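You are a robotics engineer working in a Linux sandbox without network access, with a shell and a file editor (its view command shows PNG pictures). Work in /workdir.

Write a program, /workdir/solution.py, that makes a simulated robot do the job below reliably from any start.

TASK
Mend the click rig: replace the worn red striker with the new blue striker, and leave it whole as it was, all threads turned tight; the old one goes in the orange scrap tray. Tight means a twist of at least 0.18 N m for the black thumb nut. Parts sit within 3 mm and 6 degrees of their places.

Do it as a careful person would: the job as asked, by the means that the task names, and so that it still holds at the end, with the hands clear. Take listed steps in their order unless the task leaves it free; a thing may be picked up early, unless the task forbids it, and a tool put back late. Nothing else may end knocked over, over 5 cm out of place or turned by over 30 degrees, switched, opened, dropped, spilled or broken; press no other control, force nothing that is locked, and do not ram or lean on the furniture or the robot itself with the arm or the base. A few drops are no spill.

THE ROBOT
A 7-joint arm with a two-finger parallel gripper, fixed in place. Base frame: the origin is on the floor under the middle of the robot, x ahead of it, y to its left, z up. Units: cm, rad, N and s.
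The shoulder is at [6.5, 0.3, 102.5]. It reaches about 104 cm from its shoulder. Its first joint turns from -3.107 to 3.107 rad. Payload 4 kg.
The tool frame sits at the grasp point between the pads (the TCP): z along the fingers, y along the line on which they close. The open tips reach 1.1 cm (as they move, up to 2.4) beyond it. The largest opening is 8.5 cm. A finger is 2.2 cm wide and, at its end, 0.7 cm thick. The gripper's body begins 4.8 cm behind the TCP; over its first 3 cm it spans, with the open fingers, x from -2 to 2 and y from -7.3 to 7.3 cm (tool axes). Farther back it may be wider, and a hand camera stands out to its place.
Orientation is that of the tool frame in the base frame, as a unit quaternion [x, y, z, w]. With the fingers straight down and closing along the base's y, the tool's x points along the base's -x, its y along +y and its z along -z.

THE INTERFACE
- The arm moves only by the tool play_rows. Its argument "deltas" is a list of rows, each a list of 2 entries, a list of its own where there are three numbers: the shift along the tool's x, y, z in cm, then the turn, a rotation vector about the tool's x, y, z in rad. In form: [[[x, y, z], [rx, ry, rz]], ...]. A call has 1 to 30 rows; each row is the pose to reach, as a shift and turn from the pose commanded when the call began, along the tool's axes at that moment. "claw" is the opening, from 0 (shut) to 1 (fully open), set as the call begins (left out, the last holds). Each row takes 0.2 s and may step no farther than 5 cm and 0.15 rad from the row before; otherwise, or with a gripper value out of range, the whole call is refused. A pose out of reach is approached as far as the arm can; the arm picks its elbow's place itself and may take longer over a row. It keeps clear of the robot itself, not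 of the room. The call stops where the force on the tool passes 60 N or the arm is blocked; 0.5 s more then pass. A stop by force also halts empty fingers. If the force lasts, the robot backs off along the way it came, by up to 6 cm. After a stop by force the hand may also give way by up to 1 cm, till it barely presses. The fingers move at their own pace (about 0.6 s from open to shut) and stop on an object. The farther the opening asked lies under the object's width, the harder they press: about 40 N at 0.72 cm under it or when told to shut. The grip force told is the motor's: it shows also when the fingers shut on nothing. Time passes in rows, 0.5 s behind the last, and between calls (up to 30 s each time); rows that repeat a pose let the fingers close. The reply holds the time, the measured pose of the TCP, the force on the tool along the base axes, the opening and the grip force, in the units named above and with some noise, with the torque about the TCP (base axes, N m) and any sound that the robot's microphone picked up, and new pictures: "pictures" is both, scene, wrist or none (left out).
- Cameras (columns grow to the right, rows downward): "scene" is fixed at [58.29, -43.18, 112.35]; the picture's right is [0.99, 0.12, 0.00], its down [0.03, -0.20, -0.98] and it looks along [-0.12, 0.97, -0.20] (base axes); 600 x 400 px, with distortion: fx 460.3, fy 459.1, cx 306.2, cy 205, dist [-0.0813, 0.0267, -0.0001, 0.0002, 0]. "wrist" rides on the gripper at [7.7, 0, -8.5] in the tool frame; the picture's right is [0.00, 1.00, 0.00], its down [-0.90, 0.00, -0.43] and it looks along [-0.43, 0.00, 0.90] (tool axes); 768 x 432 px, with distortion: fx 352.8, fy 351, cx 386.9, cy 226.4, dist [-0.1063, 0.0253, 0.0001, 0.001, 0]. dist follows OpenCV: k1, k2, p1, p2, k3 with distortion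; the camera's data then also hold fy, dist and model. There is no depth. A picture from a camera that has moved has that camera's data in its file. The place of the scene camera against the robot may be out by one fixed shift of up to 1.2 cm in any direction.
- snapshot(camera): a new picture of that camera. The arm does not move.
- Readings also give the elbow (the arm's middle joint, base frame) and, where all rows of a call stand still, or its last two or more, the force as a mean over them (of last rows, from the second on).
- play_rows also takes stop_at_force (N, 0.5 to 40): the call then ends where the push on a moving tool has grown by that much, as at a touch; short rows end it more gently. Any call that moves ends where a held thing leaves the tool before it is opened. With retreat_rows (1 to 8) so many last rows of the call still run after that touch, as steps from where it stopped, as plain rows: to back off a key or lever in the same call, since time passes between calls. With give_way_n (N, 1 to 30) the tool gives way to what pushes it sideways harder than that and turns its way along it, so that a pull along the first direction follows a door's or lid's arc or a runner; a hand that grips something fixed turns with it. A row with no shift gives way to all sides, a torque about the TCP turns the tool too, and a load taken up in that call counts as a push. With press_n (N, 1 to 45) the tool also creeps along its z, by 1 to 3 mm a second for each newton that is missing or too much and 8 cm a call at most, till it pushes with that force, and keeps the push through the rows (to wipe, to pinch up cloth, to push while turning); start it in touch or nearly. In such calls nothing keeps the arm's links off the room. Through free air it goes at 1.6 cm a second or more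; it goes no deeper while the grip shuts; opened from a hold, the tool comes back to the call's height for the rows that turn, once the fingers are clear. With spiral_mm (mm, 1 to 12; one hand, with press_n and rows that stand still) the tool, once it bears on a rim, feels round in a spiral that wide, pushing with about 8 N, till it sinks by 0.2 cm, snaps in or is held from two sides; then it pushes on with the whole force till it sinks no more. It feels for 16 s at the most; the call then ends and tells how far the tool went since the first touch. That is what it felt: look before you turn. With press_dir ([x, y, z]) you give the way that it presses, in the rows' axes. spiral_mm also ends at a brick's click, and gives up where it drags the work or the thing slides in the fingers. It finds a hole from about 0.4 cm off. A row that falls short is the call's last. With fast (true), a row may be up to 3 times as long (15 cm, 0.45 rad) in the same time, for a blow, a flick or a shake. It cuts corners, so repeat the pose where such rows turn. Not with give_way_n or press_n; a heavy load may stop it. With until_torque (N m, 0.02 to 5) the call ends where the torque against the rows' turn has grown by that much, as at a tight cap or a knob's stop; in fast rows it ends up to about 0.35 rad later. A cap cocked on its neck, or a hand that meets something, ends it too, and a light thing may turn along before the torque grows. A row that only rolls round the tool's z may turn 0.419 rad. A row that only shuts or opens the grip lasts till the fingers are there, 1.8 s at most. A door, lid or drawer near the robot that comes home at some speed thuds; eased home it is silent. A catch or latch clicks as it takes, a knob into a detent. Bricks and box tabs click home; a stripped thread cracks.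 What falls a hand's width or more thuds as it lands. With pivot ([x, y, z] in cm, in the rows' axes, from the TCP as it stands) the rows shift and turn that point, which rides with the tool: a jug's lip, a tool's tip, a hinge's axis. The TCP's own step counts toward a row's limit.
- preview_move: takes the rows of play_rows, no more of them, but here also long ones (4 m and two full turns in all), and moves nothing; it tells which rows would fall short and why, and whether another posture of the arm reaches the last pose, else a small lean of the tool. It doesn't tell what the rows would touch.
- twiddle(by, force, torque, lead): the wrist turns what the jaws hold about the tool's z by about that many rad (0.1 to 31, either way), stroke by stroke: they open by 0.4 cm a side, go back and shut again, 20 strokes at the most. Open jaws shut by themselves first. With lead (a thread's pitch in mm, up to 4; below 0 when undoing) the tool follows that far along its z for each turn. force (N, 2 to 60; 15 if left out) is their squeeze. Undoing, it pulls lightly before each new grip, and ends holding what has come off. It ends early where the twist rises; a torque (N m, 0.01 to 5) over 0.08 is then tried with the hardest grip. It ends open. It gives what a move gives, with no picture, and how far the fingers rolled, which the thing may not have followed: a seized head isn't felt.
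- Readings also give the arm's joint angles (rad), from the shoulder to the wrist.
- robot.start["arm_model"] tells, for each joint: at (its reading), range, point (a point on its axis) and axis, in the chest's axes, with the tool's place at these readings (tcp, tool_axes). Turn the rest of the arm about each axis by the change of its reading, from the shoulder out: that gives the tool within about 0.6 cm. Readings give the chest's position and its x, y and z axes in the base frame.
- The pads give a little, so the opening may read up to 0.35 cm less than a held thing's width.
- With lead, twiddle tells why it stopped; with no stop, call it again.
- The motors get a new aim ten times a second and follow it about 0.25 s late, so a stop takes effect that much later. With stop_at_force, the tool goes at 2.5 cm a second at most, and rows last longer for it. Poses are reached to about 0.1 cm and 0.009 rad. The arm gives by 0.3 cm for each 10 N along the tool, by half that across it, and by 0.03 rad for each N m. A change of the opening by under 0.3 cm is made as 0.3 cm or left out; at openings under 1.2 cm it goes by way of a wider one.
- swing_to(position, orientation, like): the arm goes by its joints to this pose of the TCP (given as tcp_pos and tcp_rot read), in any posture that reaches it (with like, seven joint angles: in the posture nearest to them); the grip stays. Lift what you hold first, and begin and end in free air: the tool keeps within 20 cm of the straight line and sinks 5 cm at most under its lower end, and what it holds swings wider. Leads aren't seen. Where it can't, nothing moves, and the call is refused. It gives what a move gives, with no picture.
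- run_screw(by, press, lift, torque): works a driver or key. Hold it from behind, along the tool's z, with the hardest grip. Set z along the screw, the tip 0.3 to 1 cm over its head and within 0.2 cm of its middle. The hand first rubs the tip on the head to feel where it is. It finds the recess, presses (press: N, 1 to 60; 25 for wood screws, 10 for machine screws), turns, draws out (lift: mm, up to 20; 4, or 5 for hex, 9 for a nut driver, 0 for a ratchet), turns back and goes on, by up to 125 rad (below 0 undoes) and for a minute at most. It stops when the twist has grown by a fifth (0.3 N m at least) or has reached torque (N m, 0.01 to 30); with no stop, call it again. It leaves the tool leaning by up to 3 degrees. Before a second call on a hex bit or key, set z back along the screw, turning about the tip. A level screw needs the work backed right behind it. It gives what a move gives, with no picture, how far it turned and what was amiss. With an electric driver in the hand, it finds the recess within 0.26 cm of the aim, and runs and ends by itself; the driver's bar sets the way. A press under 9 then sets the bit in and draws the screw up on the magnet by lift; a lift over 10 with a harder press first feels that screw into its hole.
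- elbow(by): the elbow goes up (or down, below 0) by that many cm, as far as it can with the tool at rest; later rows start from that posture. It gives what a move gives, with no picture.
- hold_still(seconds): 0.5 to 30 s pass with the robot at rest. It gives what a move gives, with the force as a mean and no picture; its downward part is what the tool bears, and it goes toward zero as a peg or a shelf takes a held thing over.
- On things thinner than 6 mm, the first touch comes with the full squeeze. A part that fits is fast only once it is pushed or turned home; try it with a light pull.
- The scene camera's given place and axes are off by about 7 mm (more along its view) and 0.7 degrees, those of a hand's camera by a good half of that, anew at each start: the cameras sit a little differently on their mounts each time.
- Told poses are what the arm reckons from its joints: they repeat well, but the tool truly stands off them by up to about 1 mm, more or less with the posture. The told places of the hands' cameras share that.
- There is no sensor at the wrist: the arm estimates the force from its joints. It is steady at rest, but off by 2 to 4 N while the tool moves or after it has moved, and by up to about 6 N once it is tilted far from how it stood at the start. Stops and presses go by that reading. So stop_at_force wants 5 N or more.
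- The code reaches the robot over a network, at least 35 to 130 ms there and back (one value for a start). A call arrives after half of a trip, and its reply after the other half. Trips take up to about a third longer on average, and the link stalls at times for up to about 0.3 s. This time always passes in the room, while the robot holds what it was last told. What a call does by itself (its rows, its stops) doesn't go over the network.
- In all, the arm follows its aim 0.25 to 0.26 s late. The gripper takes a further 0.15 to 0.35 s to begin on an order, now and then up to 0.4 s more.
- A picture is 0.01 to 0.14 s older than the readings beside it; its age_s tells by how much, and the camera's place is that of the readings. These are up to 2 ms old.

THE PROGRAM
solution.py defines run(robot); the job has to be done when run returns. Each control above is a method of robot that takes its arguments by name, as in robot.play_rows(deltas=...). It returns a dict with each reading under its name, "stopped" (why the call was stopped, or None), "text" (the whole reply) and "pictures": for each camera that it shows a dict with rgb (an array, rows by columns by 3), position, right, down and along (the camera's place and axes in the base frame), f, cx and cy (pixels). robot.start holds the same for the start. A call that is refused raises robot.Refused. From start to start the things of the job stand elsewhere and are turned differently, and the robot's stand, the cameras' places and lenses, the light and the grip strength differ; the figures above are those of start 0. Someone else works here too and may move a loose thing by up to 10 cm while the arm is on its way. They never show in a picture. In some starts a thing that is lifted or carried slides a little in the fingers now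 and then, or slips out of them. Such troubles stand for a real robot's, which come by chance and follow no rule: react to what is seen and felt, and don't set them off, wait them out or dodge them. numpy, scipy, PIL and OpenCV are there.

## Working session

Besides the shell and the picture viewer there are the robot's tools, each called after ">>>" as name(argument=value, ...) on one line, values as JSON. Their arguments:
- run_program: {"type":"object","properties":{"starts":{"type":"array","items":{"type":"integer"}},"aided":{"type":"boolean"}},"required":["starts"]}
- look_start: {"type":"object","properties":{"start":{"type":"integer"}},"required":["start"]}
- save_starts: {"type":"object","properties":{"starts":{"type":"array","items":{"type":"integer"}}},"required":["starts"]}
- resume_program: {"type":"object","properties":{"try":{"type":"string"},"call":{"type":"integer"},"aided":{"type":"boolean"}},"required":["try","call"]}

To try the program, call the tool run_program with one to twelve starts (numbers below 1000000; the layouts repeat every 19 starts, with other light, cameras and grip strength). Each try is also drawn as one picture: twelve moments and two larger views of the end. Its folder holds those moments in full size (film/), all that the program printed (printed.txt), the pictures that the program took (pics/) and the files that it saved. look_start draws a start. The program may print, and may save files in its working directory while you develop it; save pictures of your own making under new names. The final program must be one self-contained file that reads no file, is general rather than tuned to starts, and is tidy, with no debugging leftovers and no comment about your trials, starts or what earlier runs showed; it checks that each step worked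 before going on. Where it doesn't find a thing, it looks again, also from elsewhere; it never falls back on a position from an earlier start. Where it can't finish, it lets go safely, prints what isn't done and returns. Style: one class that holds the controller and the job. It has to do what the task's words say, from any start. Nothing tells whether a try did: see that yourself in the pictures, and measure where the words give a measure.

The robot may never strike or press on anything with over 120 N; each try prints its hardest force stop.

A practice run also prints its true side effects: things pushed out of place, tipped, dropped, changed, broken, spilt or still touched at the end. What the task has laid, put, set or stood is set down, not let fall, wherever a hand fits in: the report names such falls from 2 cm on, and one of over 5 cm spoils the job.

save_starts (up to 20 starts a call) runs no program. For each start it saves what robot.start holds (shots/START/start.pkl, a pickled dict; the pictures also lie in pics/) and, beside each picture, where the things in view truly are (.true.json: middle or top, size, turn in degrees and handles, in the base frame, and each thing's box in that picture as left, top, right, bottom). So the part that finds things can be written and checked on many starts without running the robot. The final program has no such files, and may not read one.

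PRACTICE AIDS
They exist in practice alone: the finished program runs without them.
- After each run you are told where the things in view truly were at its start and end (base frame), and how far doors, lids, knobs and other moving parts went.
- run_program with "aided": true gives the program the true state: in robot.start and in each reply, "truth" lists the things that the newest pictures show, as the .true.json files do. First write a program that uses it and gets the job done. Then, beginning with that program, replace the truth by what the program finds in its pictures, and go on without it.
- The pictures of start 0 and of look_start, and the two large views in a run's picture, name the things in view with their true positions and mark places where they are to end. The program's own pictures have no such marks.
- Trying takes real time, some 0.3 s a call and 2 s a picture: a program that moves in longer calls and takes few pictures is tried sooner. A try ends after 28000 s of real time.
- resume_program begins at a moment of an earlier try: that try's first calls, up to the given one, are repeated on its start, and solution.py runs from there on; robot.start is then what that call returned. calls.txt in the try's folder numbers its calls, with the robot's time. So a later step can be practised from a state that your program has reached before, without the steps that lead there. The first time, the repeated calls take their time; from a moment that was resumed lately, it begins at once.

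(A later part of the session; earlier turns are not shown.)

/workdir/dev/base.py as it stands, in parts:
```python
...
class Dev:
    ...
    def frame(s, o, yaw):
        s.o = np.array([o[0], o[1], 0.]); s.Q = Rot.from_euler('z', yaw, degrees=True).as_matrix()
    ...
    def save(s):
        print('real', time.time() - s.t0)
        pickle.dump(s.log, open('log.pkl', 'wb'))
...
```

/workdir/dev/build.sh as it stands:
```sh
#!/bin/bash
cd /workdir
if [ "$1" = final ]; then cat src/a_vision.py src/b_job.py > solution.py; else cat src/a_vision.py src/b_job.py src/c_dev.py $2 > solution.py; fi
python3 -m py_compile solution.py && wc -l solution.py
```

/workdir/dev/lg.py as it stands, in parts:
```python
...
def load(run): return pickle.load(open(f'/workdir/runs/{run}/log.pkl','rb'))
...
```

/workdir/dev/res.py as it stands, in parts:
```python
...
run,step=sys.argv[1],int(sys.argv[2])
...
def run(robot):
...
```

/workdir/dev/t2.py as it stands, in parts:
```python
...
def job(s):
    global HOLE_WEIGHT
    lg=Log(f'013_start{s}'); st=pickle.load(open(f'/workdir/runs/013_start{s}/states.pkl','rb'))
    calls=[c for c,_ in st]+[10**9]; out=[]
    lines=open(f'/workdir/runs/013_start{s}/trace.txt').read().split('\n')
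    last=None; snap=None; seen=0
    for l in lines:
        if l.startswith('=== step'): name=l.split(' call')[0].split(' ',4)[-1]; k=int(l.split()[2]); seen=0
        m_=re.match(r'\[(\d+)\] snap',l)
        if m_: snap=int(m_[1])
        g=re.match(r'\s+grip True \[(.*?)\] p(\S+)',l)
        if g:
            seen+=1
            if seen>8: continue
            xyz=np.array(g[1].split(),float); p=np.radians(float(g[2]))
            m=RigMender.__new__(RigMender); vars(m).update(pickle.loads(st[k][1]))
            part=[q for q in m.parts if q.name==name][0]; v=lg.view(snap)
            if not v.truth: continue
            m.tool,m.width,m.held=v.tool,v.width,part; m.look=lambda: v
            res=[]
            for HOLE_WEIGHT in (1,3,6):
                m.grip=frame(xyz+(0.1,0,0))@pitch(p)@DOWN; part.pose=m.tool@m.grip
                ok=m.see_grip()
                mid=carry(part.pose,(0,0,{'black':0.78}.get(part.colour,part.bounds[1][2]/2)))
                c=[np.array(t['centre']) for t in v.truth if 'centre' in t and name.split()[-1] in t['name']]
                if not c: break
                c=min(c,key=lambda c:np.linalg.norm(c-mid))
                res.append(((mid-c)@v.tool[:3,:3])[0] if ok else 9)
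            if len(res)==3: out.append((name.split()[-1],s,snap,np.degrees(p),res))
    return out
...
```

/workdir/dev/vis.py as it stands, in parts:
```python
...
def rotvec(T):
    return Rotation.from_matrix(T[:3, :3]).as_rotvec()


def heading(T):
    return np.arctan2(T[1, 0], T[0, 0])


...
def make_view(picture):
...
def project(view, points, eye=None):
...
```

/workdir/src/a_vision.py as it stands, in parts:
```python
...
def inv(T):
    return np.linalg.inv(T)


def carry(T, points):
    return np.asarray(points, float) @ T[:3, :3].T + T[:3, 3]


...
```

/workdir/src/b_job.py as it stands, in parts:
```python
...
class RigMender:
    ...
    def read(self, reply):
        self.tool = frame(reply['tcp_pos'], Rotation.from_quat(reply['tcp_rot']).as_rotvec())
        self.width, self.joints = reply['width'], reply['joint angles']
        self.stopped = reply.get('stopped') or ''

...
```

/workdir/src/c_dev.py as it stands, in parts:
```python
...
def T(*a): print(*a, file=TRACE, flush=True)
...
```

```bash
cd /workdir && cat > dev/x5.py <<'E'

_instrument = instrument
def instrument(spy, m):
    _instrument(spy, m)
    rng = np.random.default_rng(int(spy.start['pictures']['scene']['rgb'].astype(np.int64).sum()))
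    steps = rng.choice([1, 2, 3, 4, 6, 7, 8, 9, 10, 11, 12, 13], 3, replace=False, p=np.array([2, 2, 2, 3, 2, 2, 3, 2, 3, 2, 1, 1]) / 25)
    left = {int(k): rng.uniform(3, 32) for k in steps}; T('DROPS', left)
    plain = spy.play_rows
    def play_rows(**kw):
        step = len(spy.states) - 1
        if m.held is None or step not in left or 'claw' in kw or 'stop_at_force' in kw and left[step] > 3:
            return plain(**kw)
        rows = kw['deltas']; run = np.cumsum(np.linalg.norm(np.diff([[0, 0, 0]] + [r[0] for r in rows], axis=0), axis=1))
        if run[-1] <= left[step]:
            left[step] -= run[-1]; return plain(**kw)
        k = int(np.searchsorted(run, left.pop(step))); r = plain(**{**kw, 'deltas': rows[:k + 1]})
        if r.get('stopped'): return r
        T('>>> DROP', m.held.name, (inv(m.rig) @ frame(r['tcp_pos'], Rotation.from_quat(r['tcp_rot']).as_rotvec()) @ m.grip)[:3, 3])
        inv0 = inv(frame(*rows[k])); more = [inv0 @ frame(*row) for row in rows[k:k + 4]]
        plain(deltas=[[P[:3, 3].tolist(), rotvec(P).tolist()] for P in more], claw=(m.width + 0.6) / 8.5)
        r = plain(deltas=[[[0, 0, 0], [0, 0, 0]]], claw=0.0 if not m.held.long else (m.width - 0.7) / 8.5)
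        return {**r, 'stopped': 'the held thing left the tool; the pose is the measured one'}
    spy.play_rows = play_rows
E
cp -r src dev/src_042; dev/build.sh dev dev/x5.py; cat dev/res.py | head -40
```

```text
1590 solution.py
"""usage: res.py RUN STEP body.py -> builds solution.py that runs body(m, spy) from RUN's state at STEP"""
import sys,pickle,numpy as np
run,step=sys.argv[1],int(sys.argv[2])
call,blob=pickle.load(open(f'/workdir/runs/{run}/states.pkl','rb'))[step]
v=pickle.loads(blob); ls=lambda a: None if a is None else np.array(a).tolist()
arm={k:ls(x) for k,x in v['arm'].items() if not isinstance(x,str)}
parts={p.name:dict(pose='home' if p.pose is not None and p.pose is p.home else ls(p.pose),home=ls(p.home),socket=ls(p.socket),spot=p.spot,foot=p.foot) for p in v['parts']}
src=''.join(open(f'/workdir/src/{f}').read() for f in ('a_vision.py','b_job.py','c_dev.py'))
src+=f'''
ARM={arm!r}; STATE={dict(rig=ls(v['rig']),mount=ls(v['mount']),aim=ls(v['aim']),tool=ls(v['tool']))!r}; PARTS={parts!r}; WIDTH={v['width']}
{open(sys.argv[3]).read()}
def run(robot):
    robot.start['arm_model']=ARM
    if 'tcp_pos' not in robot.start or 'chest axes' not in robot.start: robot.start.update(robot.hold_still(seconds=0.5))
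    spy=Spy(robot); m=spy.m=_Mender(spy); instrument(spy,m)
    for k,x in STATE.items(): setattr(m,k,np.array(x))
    for p in m.parts:
        d=PARTS[p.name]; arr=lambda a: None if a is None else np.array(a)
        p.home,p.socket,p.foot=arr(d['home']),arr(d['socket']),d['foot']; p.spot=d['spot'] or p.spot
        p.pose=p.home if d['pose']=='home' else arr(d['pose'])
    try: body(m,spy)
    except Exception: T(traceback.format_exc())
    pickle.dump((spy.log,(m.rig,m.mount)),open('log.pkl','wb')); pickle.dump(spy.states, open('states.pkl', 'wb'))
'''
open('/workdir/solution.py','w').write(src); print('resume at call',call)
```

>>> run_program(starts=[100,101,105,107,109,111,112,115], aided=true)

```text
start 100: the program ran to its end; ended at 1509 s after 461 calls; force stops 0; side effects: none; picture: runs/042_start100/film.png
truly, at the start (base frame, cm): new blue striker middle [48.5, 63.0, 79.0], turned 0.0 degrees; blue striker middle [28.1, 59.0, 82.4], turned 0.0 degrees; orange buffer middle [24.9, 59.0, 85.5], turned 0.0 degrees; orange buffer middle [28.1, 59.0, 85.5], turned 0.0 degrees; white coil block middle [26.5, 59.0, 87.7], turned 0.0 degrees; yellow clamp bar middle [26.5, 59.0, 89.3], turned 0.0 degrees; black thumb nut middle [17.7, 59.0, 90.4], turned 0.0 degrees; black thumb nut middle [35.3, 59.0, 90.4], turned 0.0 degrees; worn red striker middle [24.9, 59.0, 82.4], turned 0.0 degrees; orange scrap tray top [0.5, 63.0, 75.4], turned 0.0 degrees
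truly, at the end (base frame, cm): new blue striker middle [24.9, 59.0, 82.4], turned 24.0 degrees; blue striker middle [28.1, 59.0, 82.4], turned 0.0 degrees; orange buffer middle [24.9, 59.0, 85.5], turned 53.0 degrees; orange buffer middle [28.1, 59.0, 85.5], turned 0.0 degrees; white coil block middle [26.5, 59.0, 87.7], turned 0.0 degrees; yellow clamp bar middle [26.6, 59.0, 89.3], turned 0.0 degrees; black thumb nut middle [17.7, 59.0, 90.4], turned -169.0 degrees; black thumb nut middle [35.3, 59.0, 90.4], turned 20.0 degrees; worn red striker middle [-0.2, 61.9, 76.2], turned -44.0 degrees; orange scrap tray top [0.5, 63.0, 75.4], turned 0.0 degrees; left mouse button middle [28.3, 60.7, 78.9], turned to -0.0 degrees (shut 0.0, open 1.0); right mouse button middle [24.7, 60.7, 78.9], turned to -0.0 degrees (shut 0.0, open 1.0); finished mouse middle [26.5, 63.3, 78.1], turned 0.0 degrees; white palm cover middle [26.5, 67.2, 78.6], turned 0.0 degrees; orange scrap tray middle [0.5, 63.0, 76.2], turned 0.0 degrees
truly, parts that move: right mouse button turns from 0 (shut) to 1 (open) degrees: -0 at the start, -0 to -0 on the way, -0 at the end; left mouse button turns from 0 (shut) to 1 (open) degrees: -0 at the start, -0 to -0 on the way, -0 at the end; yellow speed button slides from 0 (shut) to 1 (open) mm: -0 at the start, -0 to -0 on the way, -0 at the end; yellow thumb button slides from 0 (shut) to 1 (open) mm: -0 at the start, -0 to -0 on the way, -0 at the end; scroll wheel turns from 0 (shut) to 360 (open) degrees: -0 at the start, -0 to -0 on the way, -0 at the end
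trying again: the buffer slipped out of the fingers
trying again: the new striker slipped out of the fingers
trying again: the left thumb nut slipped out of the fingers
the rig is mended and the worn striker lies in the tray

start 101: the program ran to its end; ended at 1946 s after 472 calls; force stops 0; side effects: none; picture: runs/042_start101/film.png
truly, at the start (base frame, cm): new blue striker middle [71.8, 17.3, 79.0], turned -45.0 degrees; blue striker middle [54.5, 28.9, 82.4], turned -45.0 degrees; white coil block middle [53.4, 30.1, 87.7], turned -45.0 degrees; yellow clamp bar middle [53.4, 30.1, 89.3], turned -45.0 degrees; black thumb nut middle [47.2, 36.3, 90.4], turned -45.0 degrees; black thumb nut middle [59.6, 23.8, 90.4], turned -45.0 degrees; worn red striker middle [52.3, 31.2, 82.4], turned -45.0 degrees; orange scrap tray top [37.8, 51.3, 75.4], turned -45.0 degrees
truly, at the end (base frame, cm): new blue striker middle [52.2, 31.1, 82.4], turned -45.0 degrees; blue striker middle [54.5, 28.9, 82.4], turned -45.0 degrees; white coil block middle [53.4, 30.0, 87.7], turned -45.0 degrees; yellow clamp bar middle [53.5, 30.1, 89.3], turned -45.0 degrees; black thumb nut middle [47.2, 36.3, 90.4], turned 38.0 degrees; black thumb nut middle [59.6, 23.8, 90.4], turned -7.0 degrees; worn red striker middle [37.0, 50.9, 76.2], turned -88.0 degrees; orange scrap tray top [37.8, 51.3, 75.4], turned -45.0 degrees; left mouse button middle [55.9, 30.0, 78.9], turned to -0.0 degrees (shut 0.0, open 1.0); right mouse button middle [53.3, 32.5, 78.9], turned to -0.0 degrees (shut 0.0, open 1.0); finished mouse middle [56.5, 33.1, 78.1], turned -45.0 degrees; white palm cover middle [59.2, 35.9, 78.6], turned -45.0 degrees; orange scrap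 tray middle [37.8, 51.3, 76.2], turned -45.0 degrees
truly, parts that move: right mouse button turns from 0 (shut) to 1 (open) degrees: -0 at the start, -0 to -0 on the way, -0 at the end; left mouse button turns from 0 (shut) to 1 (open) degrees: -0 at the start, -0 to -0 on the way, -0 at the end; yellow speed button slides from 0 (shut) to 1 (open) mm: -0 at the start, -0 to -0 on the way, -0 at the end; yellow thumb button slides from 0 (shut) to 1 (open) mm: -0 at the start, -0 to -0 on the way, -0 at the end; scroll wheel turns from 0 (shut) to 360 (open) degrees: -0 at the start, -0 to -0 on the way, -0 at the end
trying again: the coil block slipped out of the fingers
trying again: the clamp bar slipped out of the fingers
trying again: the right thumb nut slipped out of the fingers
trying again: the fingers missed the right thumb nut
the rig is mended and the worn striker lies in the tray

start 105: the program ran to its end; ended at 852 s after 259 calls; force stops 0; side effects: none; picture: runs/042_start105/film.png
truly, at the start (base frame, cm): new blue striker middle [64.7, 31.5, 79.0], turned -45.0 degrees; blue striker middle [47.4, 43.1, 82.4], turned -45.0 degrees; orange buffer middle [45.2, 45.3, 85.5], turned -45.0 degrees; orange buffer middle [47.4, 43.1, 85.5], turned -45.0 degrees; white coil block middle [46.3, 44.2, 87.7], turned -45.0 degrees; yellow clamp bar middle [46.3, 44.2, 89.3], turned -45.0 degrees; black thumb nut middle [40.1, 50.4, 90.4], turned -45.0 degrees; black thumb nut middle [52.5, 38.0, 90.4], turned -45.0 degrees; worn red striker middle [45.2, 45.3, 82.4], turned -45.0 degrees; orange scrap tray top [34.6, 58.5, 75.4], turned -125.0 degrees; left mouse button middle [48.8, 44.1, 78.9], turned to -0.0 degrees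 (shut 0.0, open 1.0); yellow speed button middle [48.7, 46.6, 79.6], slid to -0.0 (shut 0.0, open 0.1); right mouse button middle [46.2, 46.7, 78.9], turned to -0.0 degrees (shut 0.0, open 1.0); finished mouse middle [49.4, 47.3, 78.1], turned -45.0 degrees; white palm cover middle [52.1, 50.0, 78.6], turned -45.0 degrees
truly, at the end (base frame, cm): new blue striker middle [64.7, 31.5, 79.0], turned -45.0 degrees; blue striker middle [47.4, 43.1, 82.4], turned -45.0 degrees; orange buffer middle [45.2, 45.3, 85.5], turned -45.0 degrees; orange buffer middle [47.4, 43.1, 85.5], turned -45.0 degrees; white coil block middle [46.3, 44.2, 87.7], turned -45.0 degrees; yellow clamp bar middle [46.3, 44.2, 89.3], turned -45.0 degrees; black thumb nut middle [21.2, 53.1, 75.8], turned 90.0 degrees; black thumb nut middle [50.4, 23.3, 76.1], turned 10.0 degrees; worn red striker middle [45.2, 45.3, 82.4], turned -45.0 degrees; orange scrap tray top [34.6, 58.5, 75.4], turned -125.0 degrees; right mouse button middle [46.2, 46.7, 78.9], turned to -0.0 degrees (shut 0.0, open 1.0); left mouse button middle [48.8, 44.1, 78.9], turned to -0.0 degrees (shut 0.0, open 1.0); finished mouse middle [49.4, 47.3, 78.1], turned -45.0 degrees; white palm cover middle [52.1, 50.0, 78.6], turned -45.0 degrees; orange scrap tray middle [34.6, 58.5, 76.2], turned -125.0 degrees; leaflet middle [62.8, 70.2, 88.3], turned -33.0 degrees
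truly, parts that move: left mouse button turns from 0 (shut) to 1 (open) degrees: -0 at the start, -0 to -0 on the way, -0 at the end; yellow speed button slides from 0 (shut) to 1 (open) mm: -0 at the start, -0 to -0 on the way, -0 at the end; right mouse button turns from 0 (shut) to 1 (open) degrees: -0 at the start, -0 to -0 on the way, -0 at the end; yellow thumb button slides from 0 (shut) to 1 (open) mm: -0 at the start, -0 to -0 on the way, -0 at the end; scroll wheel turns from 0 (shut) to 360 (open) degrees: -0 at the start, -0 to -0 on the way, -0 at the end
trying again: the left thumb nut slipped out of the fingers
trying again: the right thumb nut slipped out of the fingers
trying again: the right thumb nut is no longer where it was seen
trying again: the right thumb nut is no longer where it was seen
trying again: the right thumb nut is no longer where it was seen
trying again: the right thumb nut is no longer where it was seen
trying again: the right thumb nut is no longer where it was seen
stopped: the same step went wrong again and again. Not done: take off the right thumb nut; take off the clamp bar; take off the coil block; tell the worn striker from the good one; take off the buffer; lay the worn striker in the tray; put on the new striker; put on the buffer; put on the coil block; put on the clamp bar; tighten the left thumb nut; tighten the right thumb nut

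start 107: the program ran to its end; ended at 665 s after 162 calls; force stops 0; side effects: none; picture: runs/042_start107/film.png
truly, at the start (base frame, cm): new blue striker middle [68.2, 20.9, 79.0], turned -45.0 degrees; blue striker middle [51.0, 32.5, 82.4], turned -45.0 degrees; orange buffer middle [48.7, 34.7, 85.5], turned -45.0 degrees; orange buffer middle [51.0, 32.5, 85.5], turned -45.0 degrees; white coil block middle [49.9, 33.6, 87.7], turned -45.0 degrees; yellow clamp bar middle [49.9, 33.6, 89.3], turned -45.0 degrees; black thumb nut middle [43.6, 39.8, 90.4], turned -45.0 degrees; black thumb nut middle [56.1, 27.4, 90.4], turned -45.0 degrees; worn red striker middle [48.7, 34.7, 82.4], turned -45.0 degrees; orange scrap tray top [34.3, 54.8, 75.4], turned -45.0 degrees; right mouse button middle [49.8, 36.1, 78.9], turned to -0.0 degrees (shut 0.0, open 1.0); left mouse button middle [52.3, 33.5, 78.9], turned to -0.0 degrees (shut 0.0, open 1.0); finished mouse middle [52.9, 36.7, 78.1], turned -45.0 degrees; white palm cover middle [55.7, 39.4, 78.6], turned -45.0 degrees; orange scrap tray middle [34.3, 54.8, 76.2], turned -45.0 degrees
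truly, at the end (base frame, cm): new blue striker middle [68.2, 20.9, 79.0], turned -45.0 degrees; blue striker middle [51.0, 32.5, 82.4], turned -45.0 degrees; orange buffer middle [48.7, 34.7, 85.5], turned -45.0 degrees; orange buffer middle [51.0, 32.5, 85.5], turned -45.0 degrees; white coil block middle [49.9, 33.6, 87.7], turned -45.0 degrees; yellow clamp bar middle [49.9, 33.6, 89.3], turned -45.0 degrees; black thumb nut middle [24.7, 42.5, 75.8], turned 42.0 degrees; black thumb nut middle [54.8, 19.1, 75.8], turned -3.0 degrees; worn red striker middle [48.7, 34.7, 82.4], turned -45.0 degrees; orange scrap tray top [34.3, 54.8, 75.4], turned -45.0 degrees; left mouse button middle [52.3, 33.5, 78.9], turned to -0.0 degrees (shut 0.0, open 1.0); right mouse button middle [49.8, 36.1, 78.9], turned to -0.0 degrees (shut 0.0, open 1.0); finished mouse middle [52.9, 36.7, 78.1], turned -45.0 degrees; white palm cover middle [55.7, 39.4, 78.6], turned -45.0 degrees; orange scrap tray middle [34.3, 54.8, 76.2], turned -45.0 degrees
truly, parts that move: right mouse button turns from 0 (shut) to 1 (open) degrees: -0 at the start, -0 to -0 on the way, -0 at the end; left mouse button turns from 0 (shut) to 1 (open) degrees: -0 at the start, -0 to -0 on the way, -0 at the end; yellow speed button slides from 0 (shut) to 1 (open) mm: -0 at the start, -0 to -0 on the way, -0 at the end; yellow thumb button slides from 0 (shut) to 1 (open) mm: -0 at the start, -0 to -0 on the way, -0 at the end; scroll wheel turns from 0 (shut) to 360 (open) degrees: -0 at the start, -0 to -0 on the way, -0 at the end
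trying again: the right thumb nut slipped out of the fingers
trying again: the right thumb nut is no longer where it was seen
trying again: the right thumb nut is no longer where it was seen
trying again: the right thumb nut is no longer where it was seen
trying again: the right thumb nut is no longer where it was seen
trying again: the right thumb nut is no longer where it was seen
stopped: the same step went wrong again and again. Not done: take off the right thumb nut; take off the clamp bar; take off the coil block; tell the worn striker from the good one; take off the buffer; lay the worn striker in the tray; put on the new striker; put on the buffer; put on the coil block; put on the clamp bar; tighten the left thumb nut; tighten the right thumb nut

start 109: the program ran to its end; ended at 1510 s after 461 calls; force stops 0; side effects: none; picture: runs/042_start109/film.png
truly, at the start (base frame, cm): new blue striker middle [58.0, -33.5, 79.0], turned -90.0 degrees; blue striker middle [54.0, -13.1, 82.4], turned -90.0 degrees; orange buffer middle [54.0, -9.9, 85.5], turned -90.0 degrees; orange buffer middle [54.0, -13.1, 85.5], turned -90.0 degrees; white coil block middle [54.0, -11.5, 87.7], turned -90.0 degrees; yellow clamp bar middle [54.0, -11.5, 89.3], turned -90.0 degrees; black thumb nut middle [54.0, -2.7, 90.4], turned -90.0 degrees; black thumb nut middle [54.0, -20.3, 90.4], turned -90.0 degrees; worn red striker middle [54.0, -9.9, 82.4], turned -90.0 degrees; orange scrap tray top [53.4, 6.4, 75.4], turned -16.0 degrees; right mouse button middle [55.7, -9.7, 78.9], turned to -0.0 degrees (shut 0.0, open 1.0); left mouse button middle [55.7, -13.3, 78.9], turned to -0.0 degrees (shut 0.0, open 1.0); finished mouse middle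 [58.4, -11.5, 78.1], turned -90.0 degrees; white palm cover middle [62.2, -11.5, 78.6], turned -90.0 degrees; orange scrap tray middle [53.4, 6.4, 76.2], turned -16.0 degrees
truly, at the end (base frame, cm): new blue striker middle [54.0, -9.9, 82.4], turned -90.0 degrees; blue striker middle [54.0, -13.1, 82.4], turned -90.0 degrees; orange buffer middle [54.0, -9.9, 85.5], turned -128.0 degrees; orange buffer middle [54.0, -13.1, 85.5], turned -90.0 degrees; white coil block middle [54.1, -11.5, 87.7], turned -90.0 degrees; yellow clamp bar middle [54.0, -11.5, 89.3], turned -90.0 degrees; black thumb nut middle [54.0, -2.7, 90.4], turned -20.0 degrees; black thumb nut middle [54.0, -20.3, 90.4], turned -103.0 degrees; worn red striker middle [53.2, 7.4, 76.2], turned 29.0 degrees; orange scrap tray top [53.4, 6.4, 75.4], turned -16.0 degrees; left mouse button middle [55.7, -13.3, 78.9], turned to -0.0 degrees (shut 0.0, open 1.0); right mouse button middle [55.7, -9.7, 78.9], turned to -0.0 degrees (shut 0.0, open 1.0); finished mouse middle [58.4, -11.5, 78.1], turned -90.0 degrees; white palm cover middle [62.2, -11.5, 78.6], turned -90.0 degrees; orange scrap tray middle [53.4, 6.4, 76.2], turned -16.0 degrees
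truly, parts that move: right mouse button turns from 0 (shut) to 1 (open) degrees: -0 at the start, -0 to -0 on the way, -0 at the end; left mouse button turns from 0 (shut) to 1 (open) degrees: -0 at the start, -0 to -0 on the way, -0 at the end; yellow speed button slides from 0 (shut) to 1 (open) mm: -0 at the start, -0 to -0 on the way, -0 at the end; yellow thumb button slides from 0 (shut) to 1 (open) mm: -0 at the start, -0 to -0 on the way, -0 at the end; scroll wheel turns from 0 (shut) to 360 (open) degrees: -0 at the start, -0 to -0 on the way, -0 at the end
trying again: the clamp bar slipped out of the fingers
trying again: the coil block slipped out of the fingers
trying again: the coil block slipped out of the fingers
trying again: the buffer slipped out of the fingers
trying again: the clamp bar slipped out of the fingers
the rig is mended and the worn striker lies in the tray

start 111: the program ran to its end; ended at 1400 s after 425 calls; force stops 0; side effects: none; picture: runs/042_start111/film.png
truly, at the start (base frame, cm): new blue striker middle [20.8, -75.3, 79.0], turned -135.0 degrees; blue striker middle [32.4, -58.1, 82.4], turned -135.0 degrees; orange buffer middle [34.7, -55.8, 85.5], turned -135.0 degrees; orange buffer middle [32.4, -58.1, 85.5], turned -135.0 degrees; white coil block middle [33.6, -56.9, 87.7], turned -135.0 degrees; yellow clamp bar middle [33.6, -56.9, 89.3], turned -135.0 degrees; black thumb nut middle [39.8, -50.7, 90.4], turned -135.0 degrees; black thumb nut middle [27.4, -63.2, 90.4], turned -135.0 degrees; worn red striker middle [34.7, -55.8, 82.4], turned -135.0 degrees; orange scrap tray top [54.8, -41.4, 75.4], turned -135.0 degrees
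truly, at the end (base frame, cm): new blue striker middle [34.7, -55.8, 82.4], turned -120.0 degrees; blue striker middle [32.4, -58.1, 82.4], turned -135.0 degrees; orange buffer middle [34.7, -55.9, 85.5], turned 136.0 degrees; orange buffer middle [32.4, -58.1, 85.5], turned -135.0 degrees; white coil block middle [33.6, -57.0, 87.7], turned -135.0 degrees; yellow clamp bar middle [33.6, -56.9, 89.3], turned -135.0 degrees; black thumb nut middle [39.8, -50.7, 90.4], turned -70.0 degrees; black thumb nut middle [27.4, -63.2, 90.4], turned -75.0 degrees; worn red striker middle [55.1, -41.0, 76.2], turned -15.0 degrees; orange scrap tray top [54.8, -41.4, 75.4], turned -135.0 degrees; right mouse button middle [36.1, -56.8, 78.9], turned to -0.0 degrees (shut 0.0, open 1.0); left mouse button middle [33.5, -59.4, 78.9], turned to -0.0 degrees (shut 0.0, open 1.0); finished mouse middle [36.7, -60.0, 78.1], turned -135.0 degrees; white palm cover middle [39.4, -62.7, 78.6], turned -135.0 degrees; orange scrap tray middle [54.8, -41.4, 76.2], turned -135.0 degrees
truly, parts that move: left mouse button turns from 0 (shut) to 1 (open) degrees: -0 at the start, -0 to -0 on the way, -0 at the end; right mouse button turns from 0 (shut) to 1 (open) degrees: -0 at the start, -0 to -0 on the way, -0 at the end; yellow speed button slides from 0 (shut) to 1 (open) mm: -0 at the start, -0 to -0 on the way, -0 at the end; yellow thumb button slides from 0 (shut) to 1 (open) mm: -0 at the start, -0 to -0 on the way, -0 at the end; scroll wheel turns from 0 (shut) to 360 (open) degrees: -0 at the start, -0 to -0 on the way, -0 at the end
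trying again: the right thumb nut slipped out of the fingers
trying again: the clamp bar slipped out of the fingers
trying again: the worn striker slipped out of the fingers
trying again: the buffer slipped out of the fingers
the rig is mended and the worn striker lies in the tray

start 112: the program ran to its end; ended at 920 s after 359 calls; force stops 0; side effects: none; picture: runs/042_start112/film.png
truly, at the start (base frame, cm): new blue striker middle [82.4, 13.8, 79.0], turned -45.0 degrees; blue striker middle [65.1, 25.4, 82.4], turned -45.0 degrees; orange buffer middle [62.9, 27.6, 85.5], turned -45.0 degrees; orange buffer middle [65.1, 25.4, 85.5], turned -45.0 degrees; white coil block middle [64.0, 26.5, 87.7], turned -45.0 degrees; yellow clamp bar middle [64.0, 26.5, 89.3], turned -45.0 degrees; black thumb nut middle [57.8, 32.7, 90.4], turned -45.0 degrees; black thumb nut middle [70.2, 20.3, 90.4], turned -45.0 degrees; worn red striker middle [62.9, 27.6, 82.4], turned -45.0 degrees; orange scrap tray top [48.4, 47.7, 75.4], turned -45.0 degrees; right mouse button middle [63.9, 29.0, 78.9], turned to -0.0 degrees (shut 0.0, open 1.0); scroll wheel middle [64.6, 27.2, 78.6], turned to -0.0 degrees (shut 0.0, open 360.0); left mouse button middle [66.5, 26.4, 78.9], turned to -0.0 degrees (shut 0.0, open 1.0); finished mouse middle [67.1, 29.6, 78.1], turned -45.0 degrees; white palm cover middle [69.8, 32.3, 78.6], turned -45.0 degrees; orange scrap tray middle [48.4, 47.7, 76.2], turned -45.0 degrees
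truly, at the end (base frame, cm): 
truly, parts that move: right mouse button turns from 0 (shut) to 1 (open) degrees: -0 at the start, -0 to -0 on the way, -0 at the end; scroll wheel turns from 0 (shut) to 360 (open) degrees: -0 at the start, -0 to -0 on the way, -0 at the end; left mouse button turns from 0 (shut) to 1 (open) degrees: -0 at the start, -0 to -0 on the way, -0 at the end; yellow speed button slides from 0 (shut) to 1 (open) mm: -0 at the start, -0 to -0 on the way, -0 at the end; yellow thumb button slides from 0 (shut) to 1 (open) mm: -0 at the start, -0 to -0 on the way, -0 at the end
trying again: the new striker slipped out of the fingers
trying again: the buffer slipped out of the fingers
trying again: the clamp bar slipped out of the fingers
trying again: there is no room to take the clamp bar
trying again: there is no room to take the clamp bar
trying again: there is no room to take the clamp bar
trying again: there is no room to take the clamp bar
trying again: there is no room to take the clamp bar
stopped: the same step went wrong again and again. Not done: put on the clamp bar; tighten the left thumb nut; tighten the right thumb nut

start 115: the program ran to its end; ended at 708 s after 228 calls; force stops 0; side effects: none; picture: runs/042_start115/film.png
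truly, at the start (base frame, cm): new blue striker middle [58.0, -43.5, 79.0], turned -90.0 degrees; blue striker middle [54.0, -23.1, 82.4], turned -90.0 degrees; orange buffer middle [54.0, -19.9, 85.5], turned -90.0 degrees; orange buffer middle [54.0, -23.1, 85.5], turned -90.0 degrees; white coil block middle [54.0, -21.5, 87.7], turned -90.0 degrees; yellow clamp bar middle [54.0, -21.5, 89.3], turned -90.0 degrees; black thumb nut middle [54.0, -12.7, 90.4], turned -90.0 degrees; black thumb nut middle [54.0, -30.3, 90.4], turned -90.0 degrees; worn red striker middle [54.0, -19.9, 82.4], turned -90.0 degrees; orange scrap tray top [58.0, 4.5, 75.4], turned -90.0 degrees
truly, at the end (base frame, cm): new blue striker middle [58.0, -43.5, 79.0], turned -90.0 degrees; blue striker middle [54.0, -23.1, 82.4], turned -90.0 degrees; orange buffer middle [42.5, -6.5, 75.7], turned -90.0 degrees; orange buffer middle [54.0, -23.1, 85.5], turned -90.0 degrees; white coil block middle [42.6, -21.5, 76.3], turned -90.0 degrees; yellow clamp bar middle [35.5, -21.5, 75.3], turned -90.0 degrees; black thumb nut middle [42.6, 2.4, 75.8], turned -17.0 degrees; black thumb nut middle [42.6, -39.4, 75.8], turned -63.0 degrees; worn red striker middle [66.1, -48.1, 75.8], turned 121.0 degrees; orange scrap tray top [58.0, 4.5, 75.4], turned -90.0 degrees; scroll wheel middle [54.9, -21.5, 78.6], turned to -0.0 degrees (shut 0.0, open 360.0); right mouse button middle [55.7, -19.7, 78.9], turned to -0.0 degrees (shut 0.0, open 1.0); left mouse button middle [55.7, -23.3, 78.9], turned to -0.0 degrees (shut 0.0, open 1.0); yellow speed button middle [57.4, -21.5, 79.6], slid to -0.0 (shut 0.0, open 0.1); yellow thumb button middle [57.1, -24.6, 78.4], slid to -0.0 (shut 0.0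, open 0.1); frosted light guide middle [59.4, -21.5, 79.0], turned -90.0 degrees
truly, parts that move: left mouse button turns from 0 (shut) to 1 (open) degrees: -0 at the start, -0 to -0 on the way, -0 at the end; scroll wheel turns from 0 (shut) to 360 (open) degrees: -0 at the start, -0 to -0 on the way, -0 at the end; right mouse button turns from 0 (shut) to 1 (open) degrees: -0 at the start, -0 to -0 on the way, -0 at the end; yellow speed button slides from 0 (shut) to 1 (open) mm: -0 at the start, -0 to -0 on the way, -0 at the end; yellow thumb button slides from 0 (shut) to 1 (open) mm: -0 at the start, -0 to -0 on the way, -0 at the end
trying again: the worn striker slipped out of the fingers
trying again: there is no room to take the worn striker
stopped: 1.0035294117647058 is not a number from 0 to 1. Not done: lay the worn striker in the tray; put on the new striker; put on the buffer; put on the coil block; put on the clamp bar; tighten the left thumb nut; tighten the right thumb nut
```

```bash
cd /workdir && for s in 105 107; do echo "#### $s"; awk '/DROP right/{on=1} on' runs/042_start$s/trace.txt | grep -v 'hold_\|preview' | head -48 | cut -c1-140 | awk '/^      fit/{printf "%s %s; ", $2, $3; f=1; next} {if (f) print ""; f=0; print}'; done
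```

```text
#### 105
>>> DROP right thumb nut [ 17.96 -11.43   3.55]
[103] play_ t=562.5 [ 17.91 -11.45   6.24] y-119.6 w=3.37 Fz=0.6 claw=0.40 
[104] play_ t=563.7 [ 17.9  -11.46   6.23] y-119.6 w=0.0 Fz=0.6 claw=0.00 
!!! park: the right thumb nut slipped out of the fingers
--- regroup 
[105] play_ t=565.1 [ 17.9  -11.46   6.24] y-119.6 w=3.4 Fz=0.6 claw=0.40 
[106] play_ t=566.6 [ 17.94 -11.46   8.21] y-119.6 w=3.4 Fz=-1.8 stop_at_force=20.00 
--- find right thumb nut
[107] play_ t=568.3 [ 17.93 -11.5   22.8 ] y-119.6 w=3.4 Fz=-2.0  
[108] swing t=580.0 [ 19.99 -11.43  23.99] y-0.0 w=3.4 Fz=-0.5  
[110] snap wrist
m0.28 n11; m0.40 n16; m0.16 n6; m0.48 n10; m0.36 n9; m0.48 n10; m0.48 n10; m0.48 n10; m0.48 n10; m0.48 n10; m0.35 n8; m0.29 n5; m0.12 n2; m0.31 n8; m0.26 n6; m0.33 n6; m0.27 n8; m0.12 n2; m0.24 n4; m0.33 n17; m0.22 n11; 
    sight right thumb nut None
[111] swing t=583.6 [ 26.99 -16.42  29.01] y-0.0 w=3.4 Fz=-0.1  
[112] play_ t=585.1 [ 26.92 -16.48  28.99] y-0.0 w=8.53 Fz=0.7 claw=1.00 
[114] snap wrist
m0.57 n20; m0.54 n19; m0.28 n8; m0.14 n1; m0.23 n7; m0.24 n7; m0.00 n0; m0.30 n6; m0.56 n10; m0.56 n10; m0.61 n11; m0.61 n11; #### 107
>>> DROP right thumb nut [ 16.82 -10.06   3.48]
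[83] play_ t=535.0 [ 18.06 -11.49   6.22] y-135.1 w=3.4 Fz=0.5 claw=0.40 
[84] play_ t=536.4 [ 18.06 -11.49   6.23] y-135.1 w=0.0 Fz=0.5 claw=0.00 
!!! park: the right thumb nut slipped out of the fingers
--- regroup 
[85] play_ t=537.7 [ 18.06 -11.49   6.22] y-135.1 w=3.4 Fz=0.5 claw=0.40 
[86] play_ t=539.5 [ 18.05 -11.53   8.19] y-135.1 w=3.4 Fz=-0.7 stop_at_force=20.00 
--- find right thumb nut
[87] play_ t=541.2 [ 18.   -11.5   22.67] y-135.1 w=3.4 Fz=-1.2  
[88] swing t=552.1 [ 20.04 -11.49  23.96] y0.2 w=3.4 Fz=-0.9  
[90] snap wrist
m0.03 n1; 
    sight right thumb nut None
[91] swing t=554.6 [ 27.08 -16.53  28.98] y0.2 w=3.4 Fz=-1.6  
[92] play_ t=556.2 [ 27.08 -16.53  29.01] y0.2 w=8.51 Fz=-1.7 claw=1.00 
[94] snap wrist
m0.00 n0; m0.14 n4; m0.14 n4; m0.00 n0; m0.38 n5; m0.00 n0; m0.09 n1; m0.08 n1; m0.08 n1; m0.00 n0; m0.00 n0; m0.08 n1; m0.08 n1; m0.09 n1; m0.18 n2; m0.08 n1; m0.18 n2; m0.00 n0; m0.10 n1; m0.09 n1; m0.08 n1; m0.18 n2; m0.62 n15; m0.33 n8; m0.22 n5; m0.00 n0; m0.00 n0; m0.00 n0; m0.00 n0; m0.00 n0; m0.00 n0; m0.00 n0; 
```

```bash
cd /workdir && for s in 105 107; do echo "#### $s"; awk '/DROP right/{on=1} on' runs/042_start$s/trace.txt | grep  'snap\|sight\|!!!' | head -22 | cut -c1-140; done; cat > dev/crop.py <<'E'
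"""crop.py RUN name snaps... : crops round the true place"""
from off import *
from PIL import Image
def crops(run,name,snaps,half=60,zoom=3,near=None):
    log,cal=pickle.load(open(f'/workdir/runs/{run}/log.pkl','rb')); ims=[]
    for n in snaps:
        r=log[n][2]; v=make_view(r['pictures']['wrist']); v.eye=v.told@cal[1]
        c=[t for t in r['truth'] if name in t['name']]
        if not c: ims.append(cv2.resize(r['pictures']['wrist']['rgb'],(2*half*zoom,)*2)); continue
        t=min(c,key=lambda t:np.linalg.norm(carry(inv(cal[0]),t['centre'])[:2]-near)) if near else c[0]
        print(run,n,carry(inv(cal[0]),t['centre']),t.get('tilt'),t.get('yaw'))
        p=project(v,[t['centre']])[0]; im=cv2.getRectSubPix(r['pictures']['wrist']['rgb'],(2*half,2*half),tuple(map(float,p)))
        ims.append(cv2.resize(im,None,fx=zoom,fy=zoom,interpolation=cv2.INTER_CUBIC))
    return np.hstack(ims)
E

```

```text
#### 105
!!! park: the right thumb nut slipped out of the fingers
[110] snap wrist
    sight right thumb nut None
[114] snap wrist
    sight right thumb nut None
[118] snap wrist
    sight right thumb nut None
[122] snap wrist
    sight right thumb nut None
[126] snap wrist
    sight right thumb nut None
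[130] snap wrist
    sight right thumb nut None
[134] snap wrist
    sight right thumb nut lying [ 17.81 -11.64   0.  ] y70.1 up0.000 err [-0.12 -0.25  0.29] tilt 42
[138] snap wrist
    sight right thumb nut None
!!! pick: the right thumb nut is no longer where it was seen
[144] snap wrist
    sight right thumb nut None
[148] snap wrist
    sight right thumb nut None
#### 107
!!! park: the right thumb nut slipped out of the fingers
[90] snap wrist
    sight right thumb nut None
[94] snap wrist
    sight right thumb nut None
[98] snap wrist
    sight right thumb nut None
[102] snap wrist
    sight right thumb nut None
[106] snap wrist
    sight right thumb nut None
[110] snap wrist
    sight right thumb nut None
[114] snap wrist
    sight right thumb nut standing [13.89 -6.67  0.  ] y-135.1 up1.000 err [ 0.21  0.08 -0.04] tilt 180
[118] snap wrist
    sight right thumb nut None
!!! pick: the right thumb nut is no longer where it was seen
[124] snap wrist
    sight right thumb nut standing [13.81 -6.73  0.  ] y-135.1 up1.000 err [ 0.14  0.02 -0.04] tilt 180
[128] snap wrist
    sight right thumb nut None
```

```bash
cd /workdir/dev && python3 - <<'E'
from crop import *
a=crops('042_start105','nut',(110,114,134,138),near=(17,-11)); b=crops('042_start107','nut',(90,94,114,118),near=(14,-7))
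Image.fromarray(np.vstack([a,b])).save('/workdir/v/m1.png')
E
```

```text
042_start105 110 [ 17.75 -11.88   1.06] 42 10.0
042_start105 114 [ 17.75 -11.88   1.06] 42 10.0
042_start105 134 [ 17.75 -11.88   1.06] 42 10.0
042_start105 138 [ 17.75 -11.88   1.06] 42 10.0
042_start107 90 [13.67 -6.75  0.82] 180 -3.0
042_start107 94 [13.67 -6.75  0.82] 180 -3.0
042_start107 114 [13.67 -6.75  0.82] 180 -3.0
042_start107 118 [13.67 -6.75  0.82] 180 -3.0
```

View /workdir/v/m1.png

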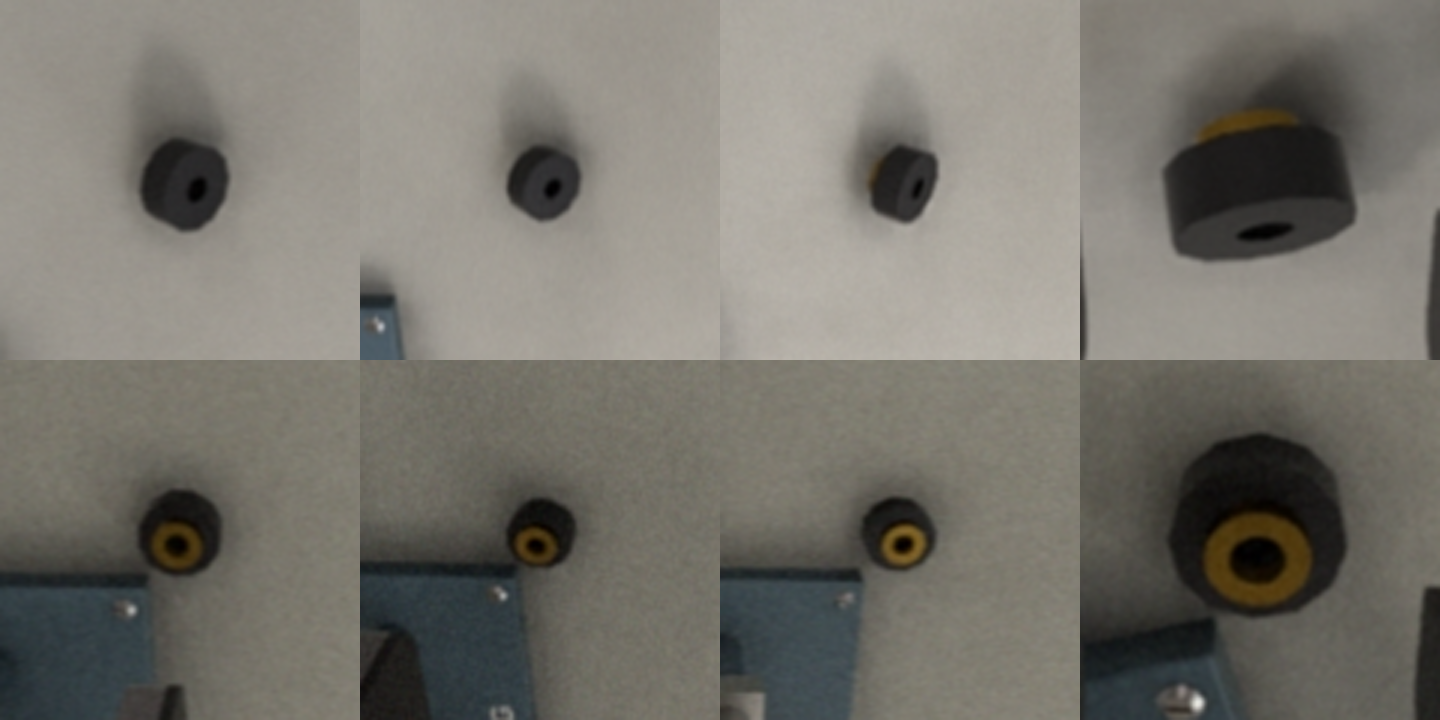

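```bash
cd /workdir && for s in 112 115; do echo "#### $s"; grep -A400 -h '>>> DROP \(clamp\|worn\)' runs/042_start$s/trace.txt | grep  'DROP\|snap\|sight\|!!!' | head -14 | cut -c1-140; done; cd dev; python3 - <<'E'
from crop import *
import re
ims=[]
for run,pat in (('042_start112','DROP clamp'),('042_start115','DROP worn')):
    log,cal=pickle.load(open(f'/workdir/runs/{run}/log.pkl','rb'))
    L=open(f'/workdir/runs/{run}/trace.txt').read(); L=L[L.index(pat):]
    n=[int(x) for x in re.findall(r'\[(\d+)\] snap',L)]
    ims.append(log[n[-1]][2]['pictures']['wrist']['rgb'])
Image.fromarray(np.hstack(ims)).save('/workdir/v/m1.png')
E
```

```text
#### 112
>>> DROP clamp bar [ 0.04 -3.81 14.93]
!!! seat: the clamp bar slipped out of the fingers
[336] snap wrist
    sight clamp bar standing [ 0.53 -7.56  0.  ] y4.6 up1.000 
!!! pick: there is no room to take the clamp bar
[341] snap wrist
    sight clamp bar standing [ 0.53 -7.57  0.  ] y4.5 up1.000 
!!! pick: there is no room to take the clamp bar
[346] snap wrist
    sight clamp bar standing [ 0.53 -7.57  0.  ] y4.5 up1.000 
!!! pick: there is no room to take the clamp bar
[351] snap wrist
    sight clamp bar standing [ 0.54 -7.56  0.  ] y4.5 up1.000 
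!!! pick: there is no room to take the clamp bar
#### 115
>>> DROP worn striker [-1.98 -0.43 10.45]
[178] snap wrist
    sight scrap tray standing [-26.15   4.09   0.  ] y0.0 up1.000 err [-0.16  0.17  0.02] tilt 0
[179] snap wrist
[182] snap wrist
    sight worn striker None
[186] snap wrist
    sight worn striker None
[190] snap wrist
    sight worn striker None
[194] snap wrist
    sight worn striker None
[198] snap wrist
    sight worn striker None
```

View /workdir/v/m1.png

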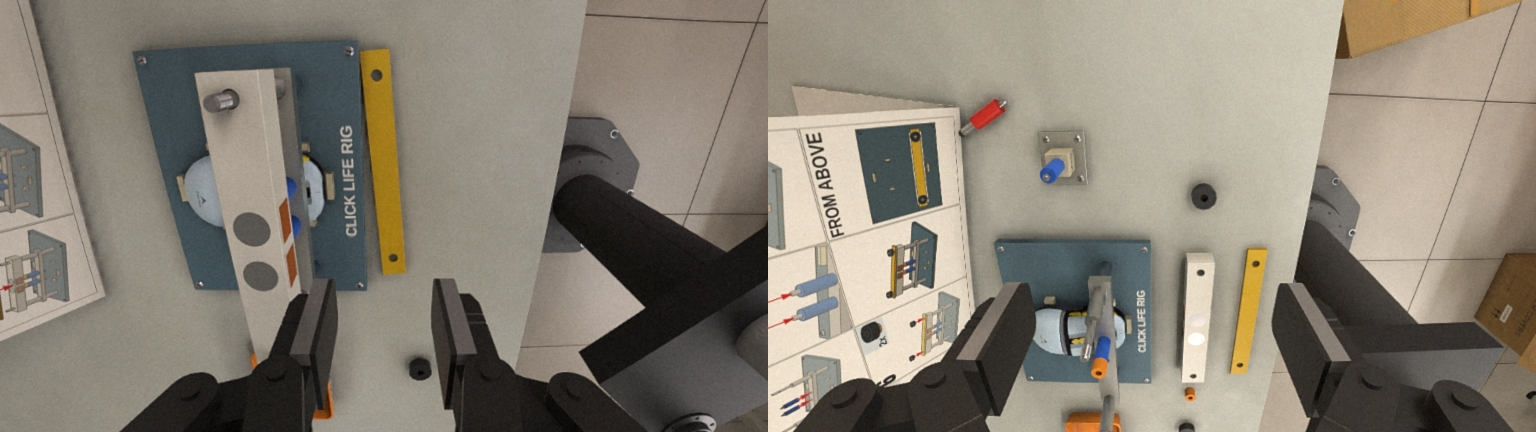

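```bash
cd /workdir/dev && python3 - <<'E'
from off import *
import os
seen=set()
for d in sorted(glob.glob('/workdir/runs/0[1-4]*_start*/log.pkl'))[::-1]:
    n=int(d.split('start')[-1].split('/')[0])%19
    if n in seen: continue
    try: log,cal=pickle.load(open(d,'rb'))
    except Exception as e: continue
    if cal is None: continue
    for e in log:
        t=next((t for t in e[2].get('truth',[]) or [] if 'leaflet' in t['name']),None)
        if t: print(n,carry(inv(cal[0]),t['centre']).round(1),t['size'],round(t['yaw']-np.degrees(heading(cal[0]))),t.get('tilt'),t.get('foot_top_z')); seen.add(n); break
E
```

```text
1 [ 8.5 27.2 13.3] [42.0, 19.3, 26.5] -9 0 [75.0, 101.5]
17 [ 8.6 32.6 13.3] [42.0, 19.3, 26.5] -7 0 [75.0, 101.5]
16 [-11.8  32.3  13.2] [42.0, 19.3, 26.5] -1 0 [75.0, 101.5]
14 [-10.1  34.2  13.3] [42.0, 19.3, 26.5] 7 0 [75.0, 101.5]
12 [-12.   34.8  13.3] [42.0, 19.3, 26.5] 21 0 [75.0, 101.5]
10 [-6.7 30.  13.3] [42.0, 19.3, 26.5] 12 0 [75.0, 101.5]
6 [-7.4 32.5 13.3] [42.0, 19.3, 26.5] 4 0 [75.0, 101.5]
5 [-0.4 32.  13.2] [42.0, 19.3, 26.5] 4 0 [75.0, 101.5]
7 [ 0.1 29.7 13.3] [42.0, 19.3, 26.5] -20 0 [75.0, 101.5]
15 [ 5.4 30.8 13.3] [42.0, 19.3, 26.5] -18 0 [75.0, 101.5]
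11 [-7.1 28.  13.4] [42.0, 19.3, 26.5] -6 0 [75.0, 101.5]
9 [-9.1 26.2 13.4] [42.0, 19.3, 26.5] -3 0 [75.0, 101.5]
4 [-9.8 30.5 13.3] [42.0, 19.3, 26.5] -14 0 [75.0, 101.5]
```

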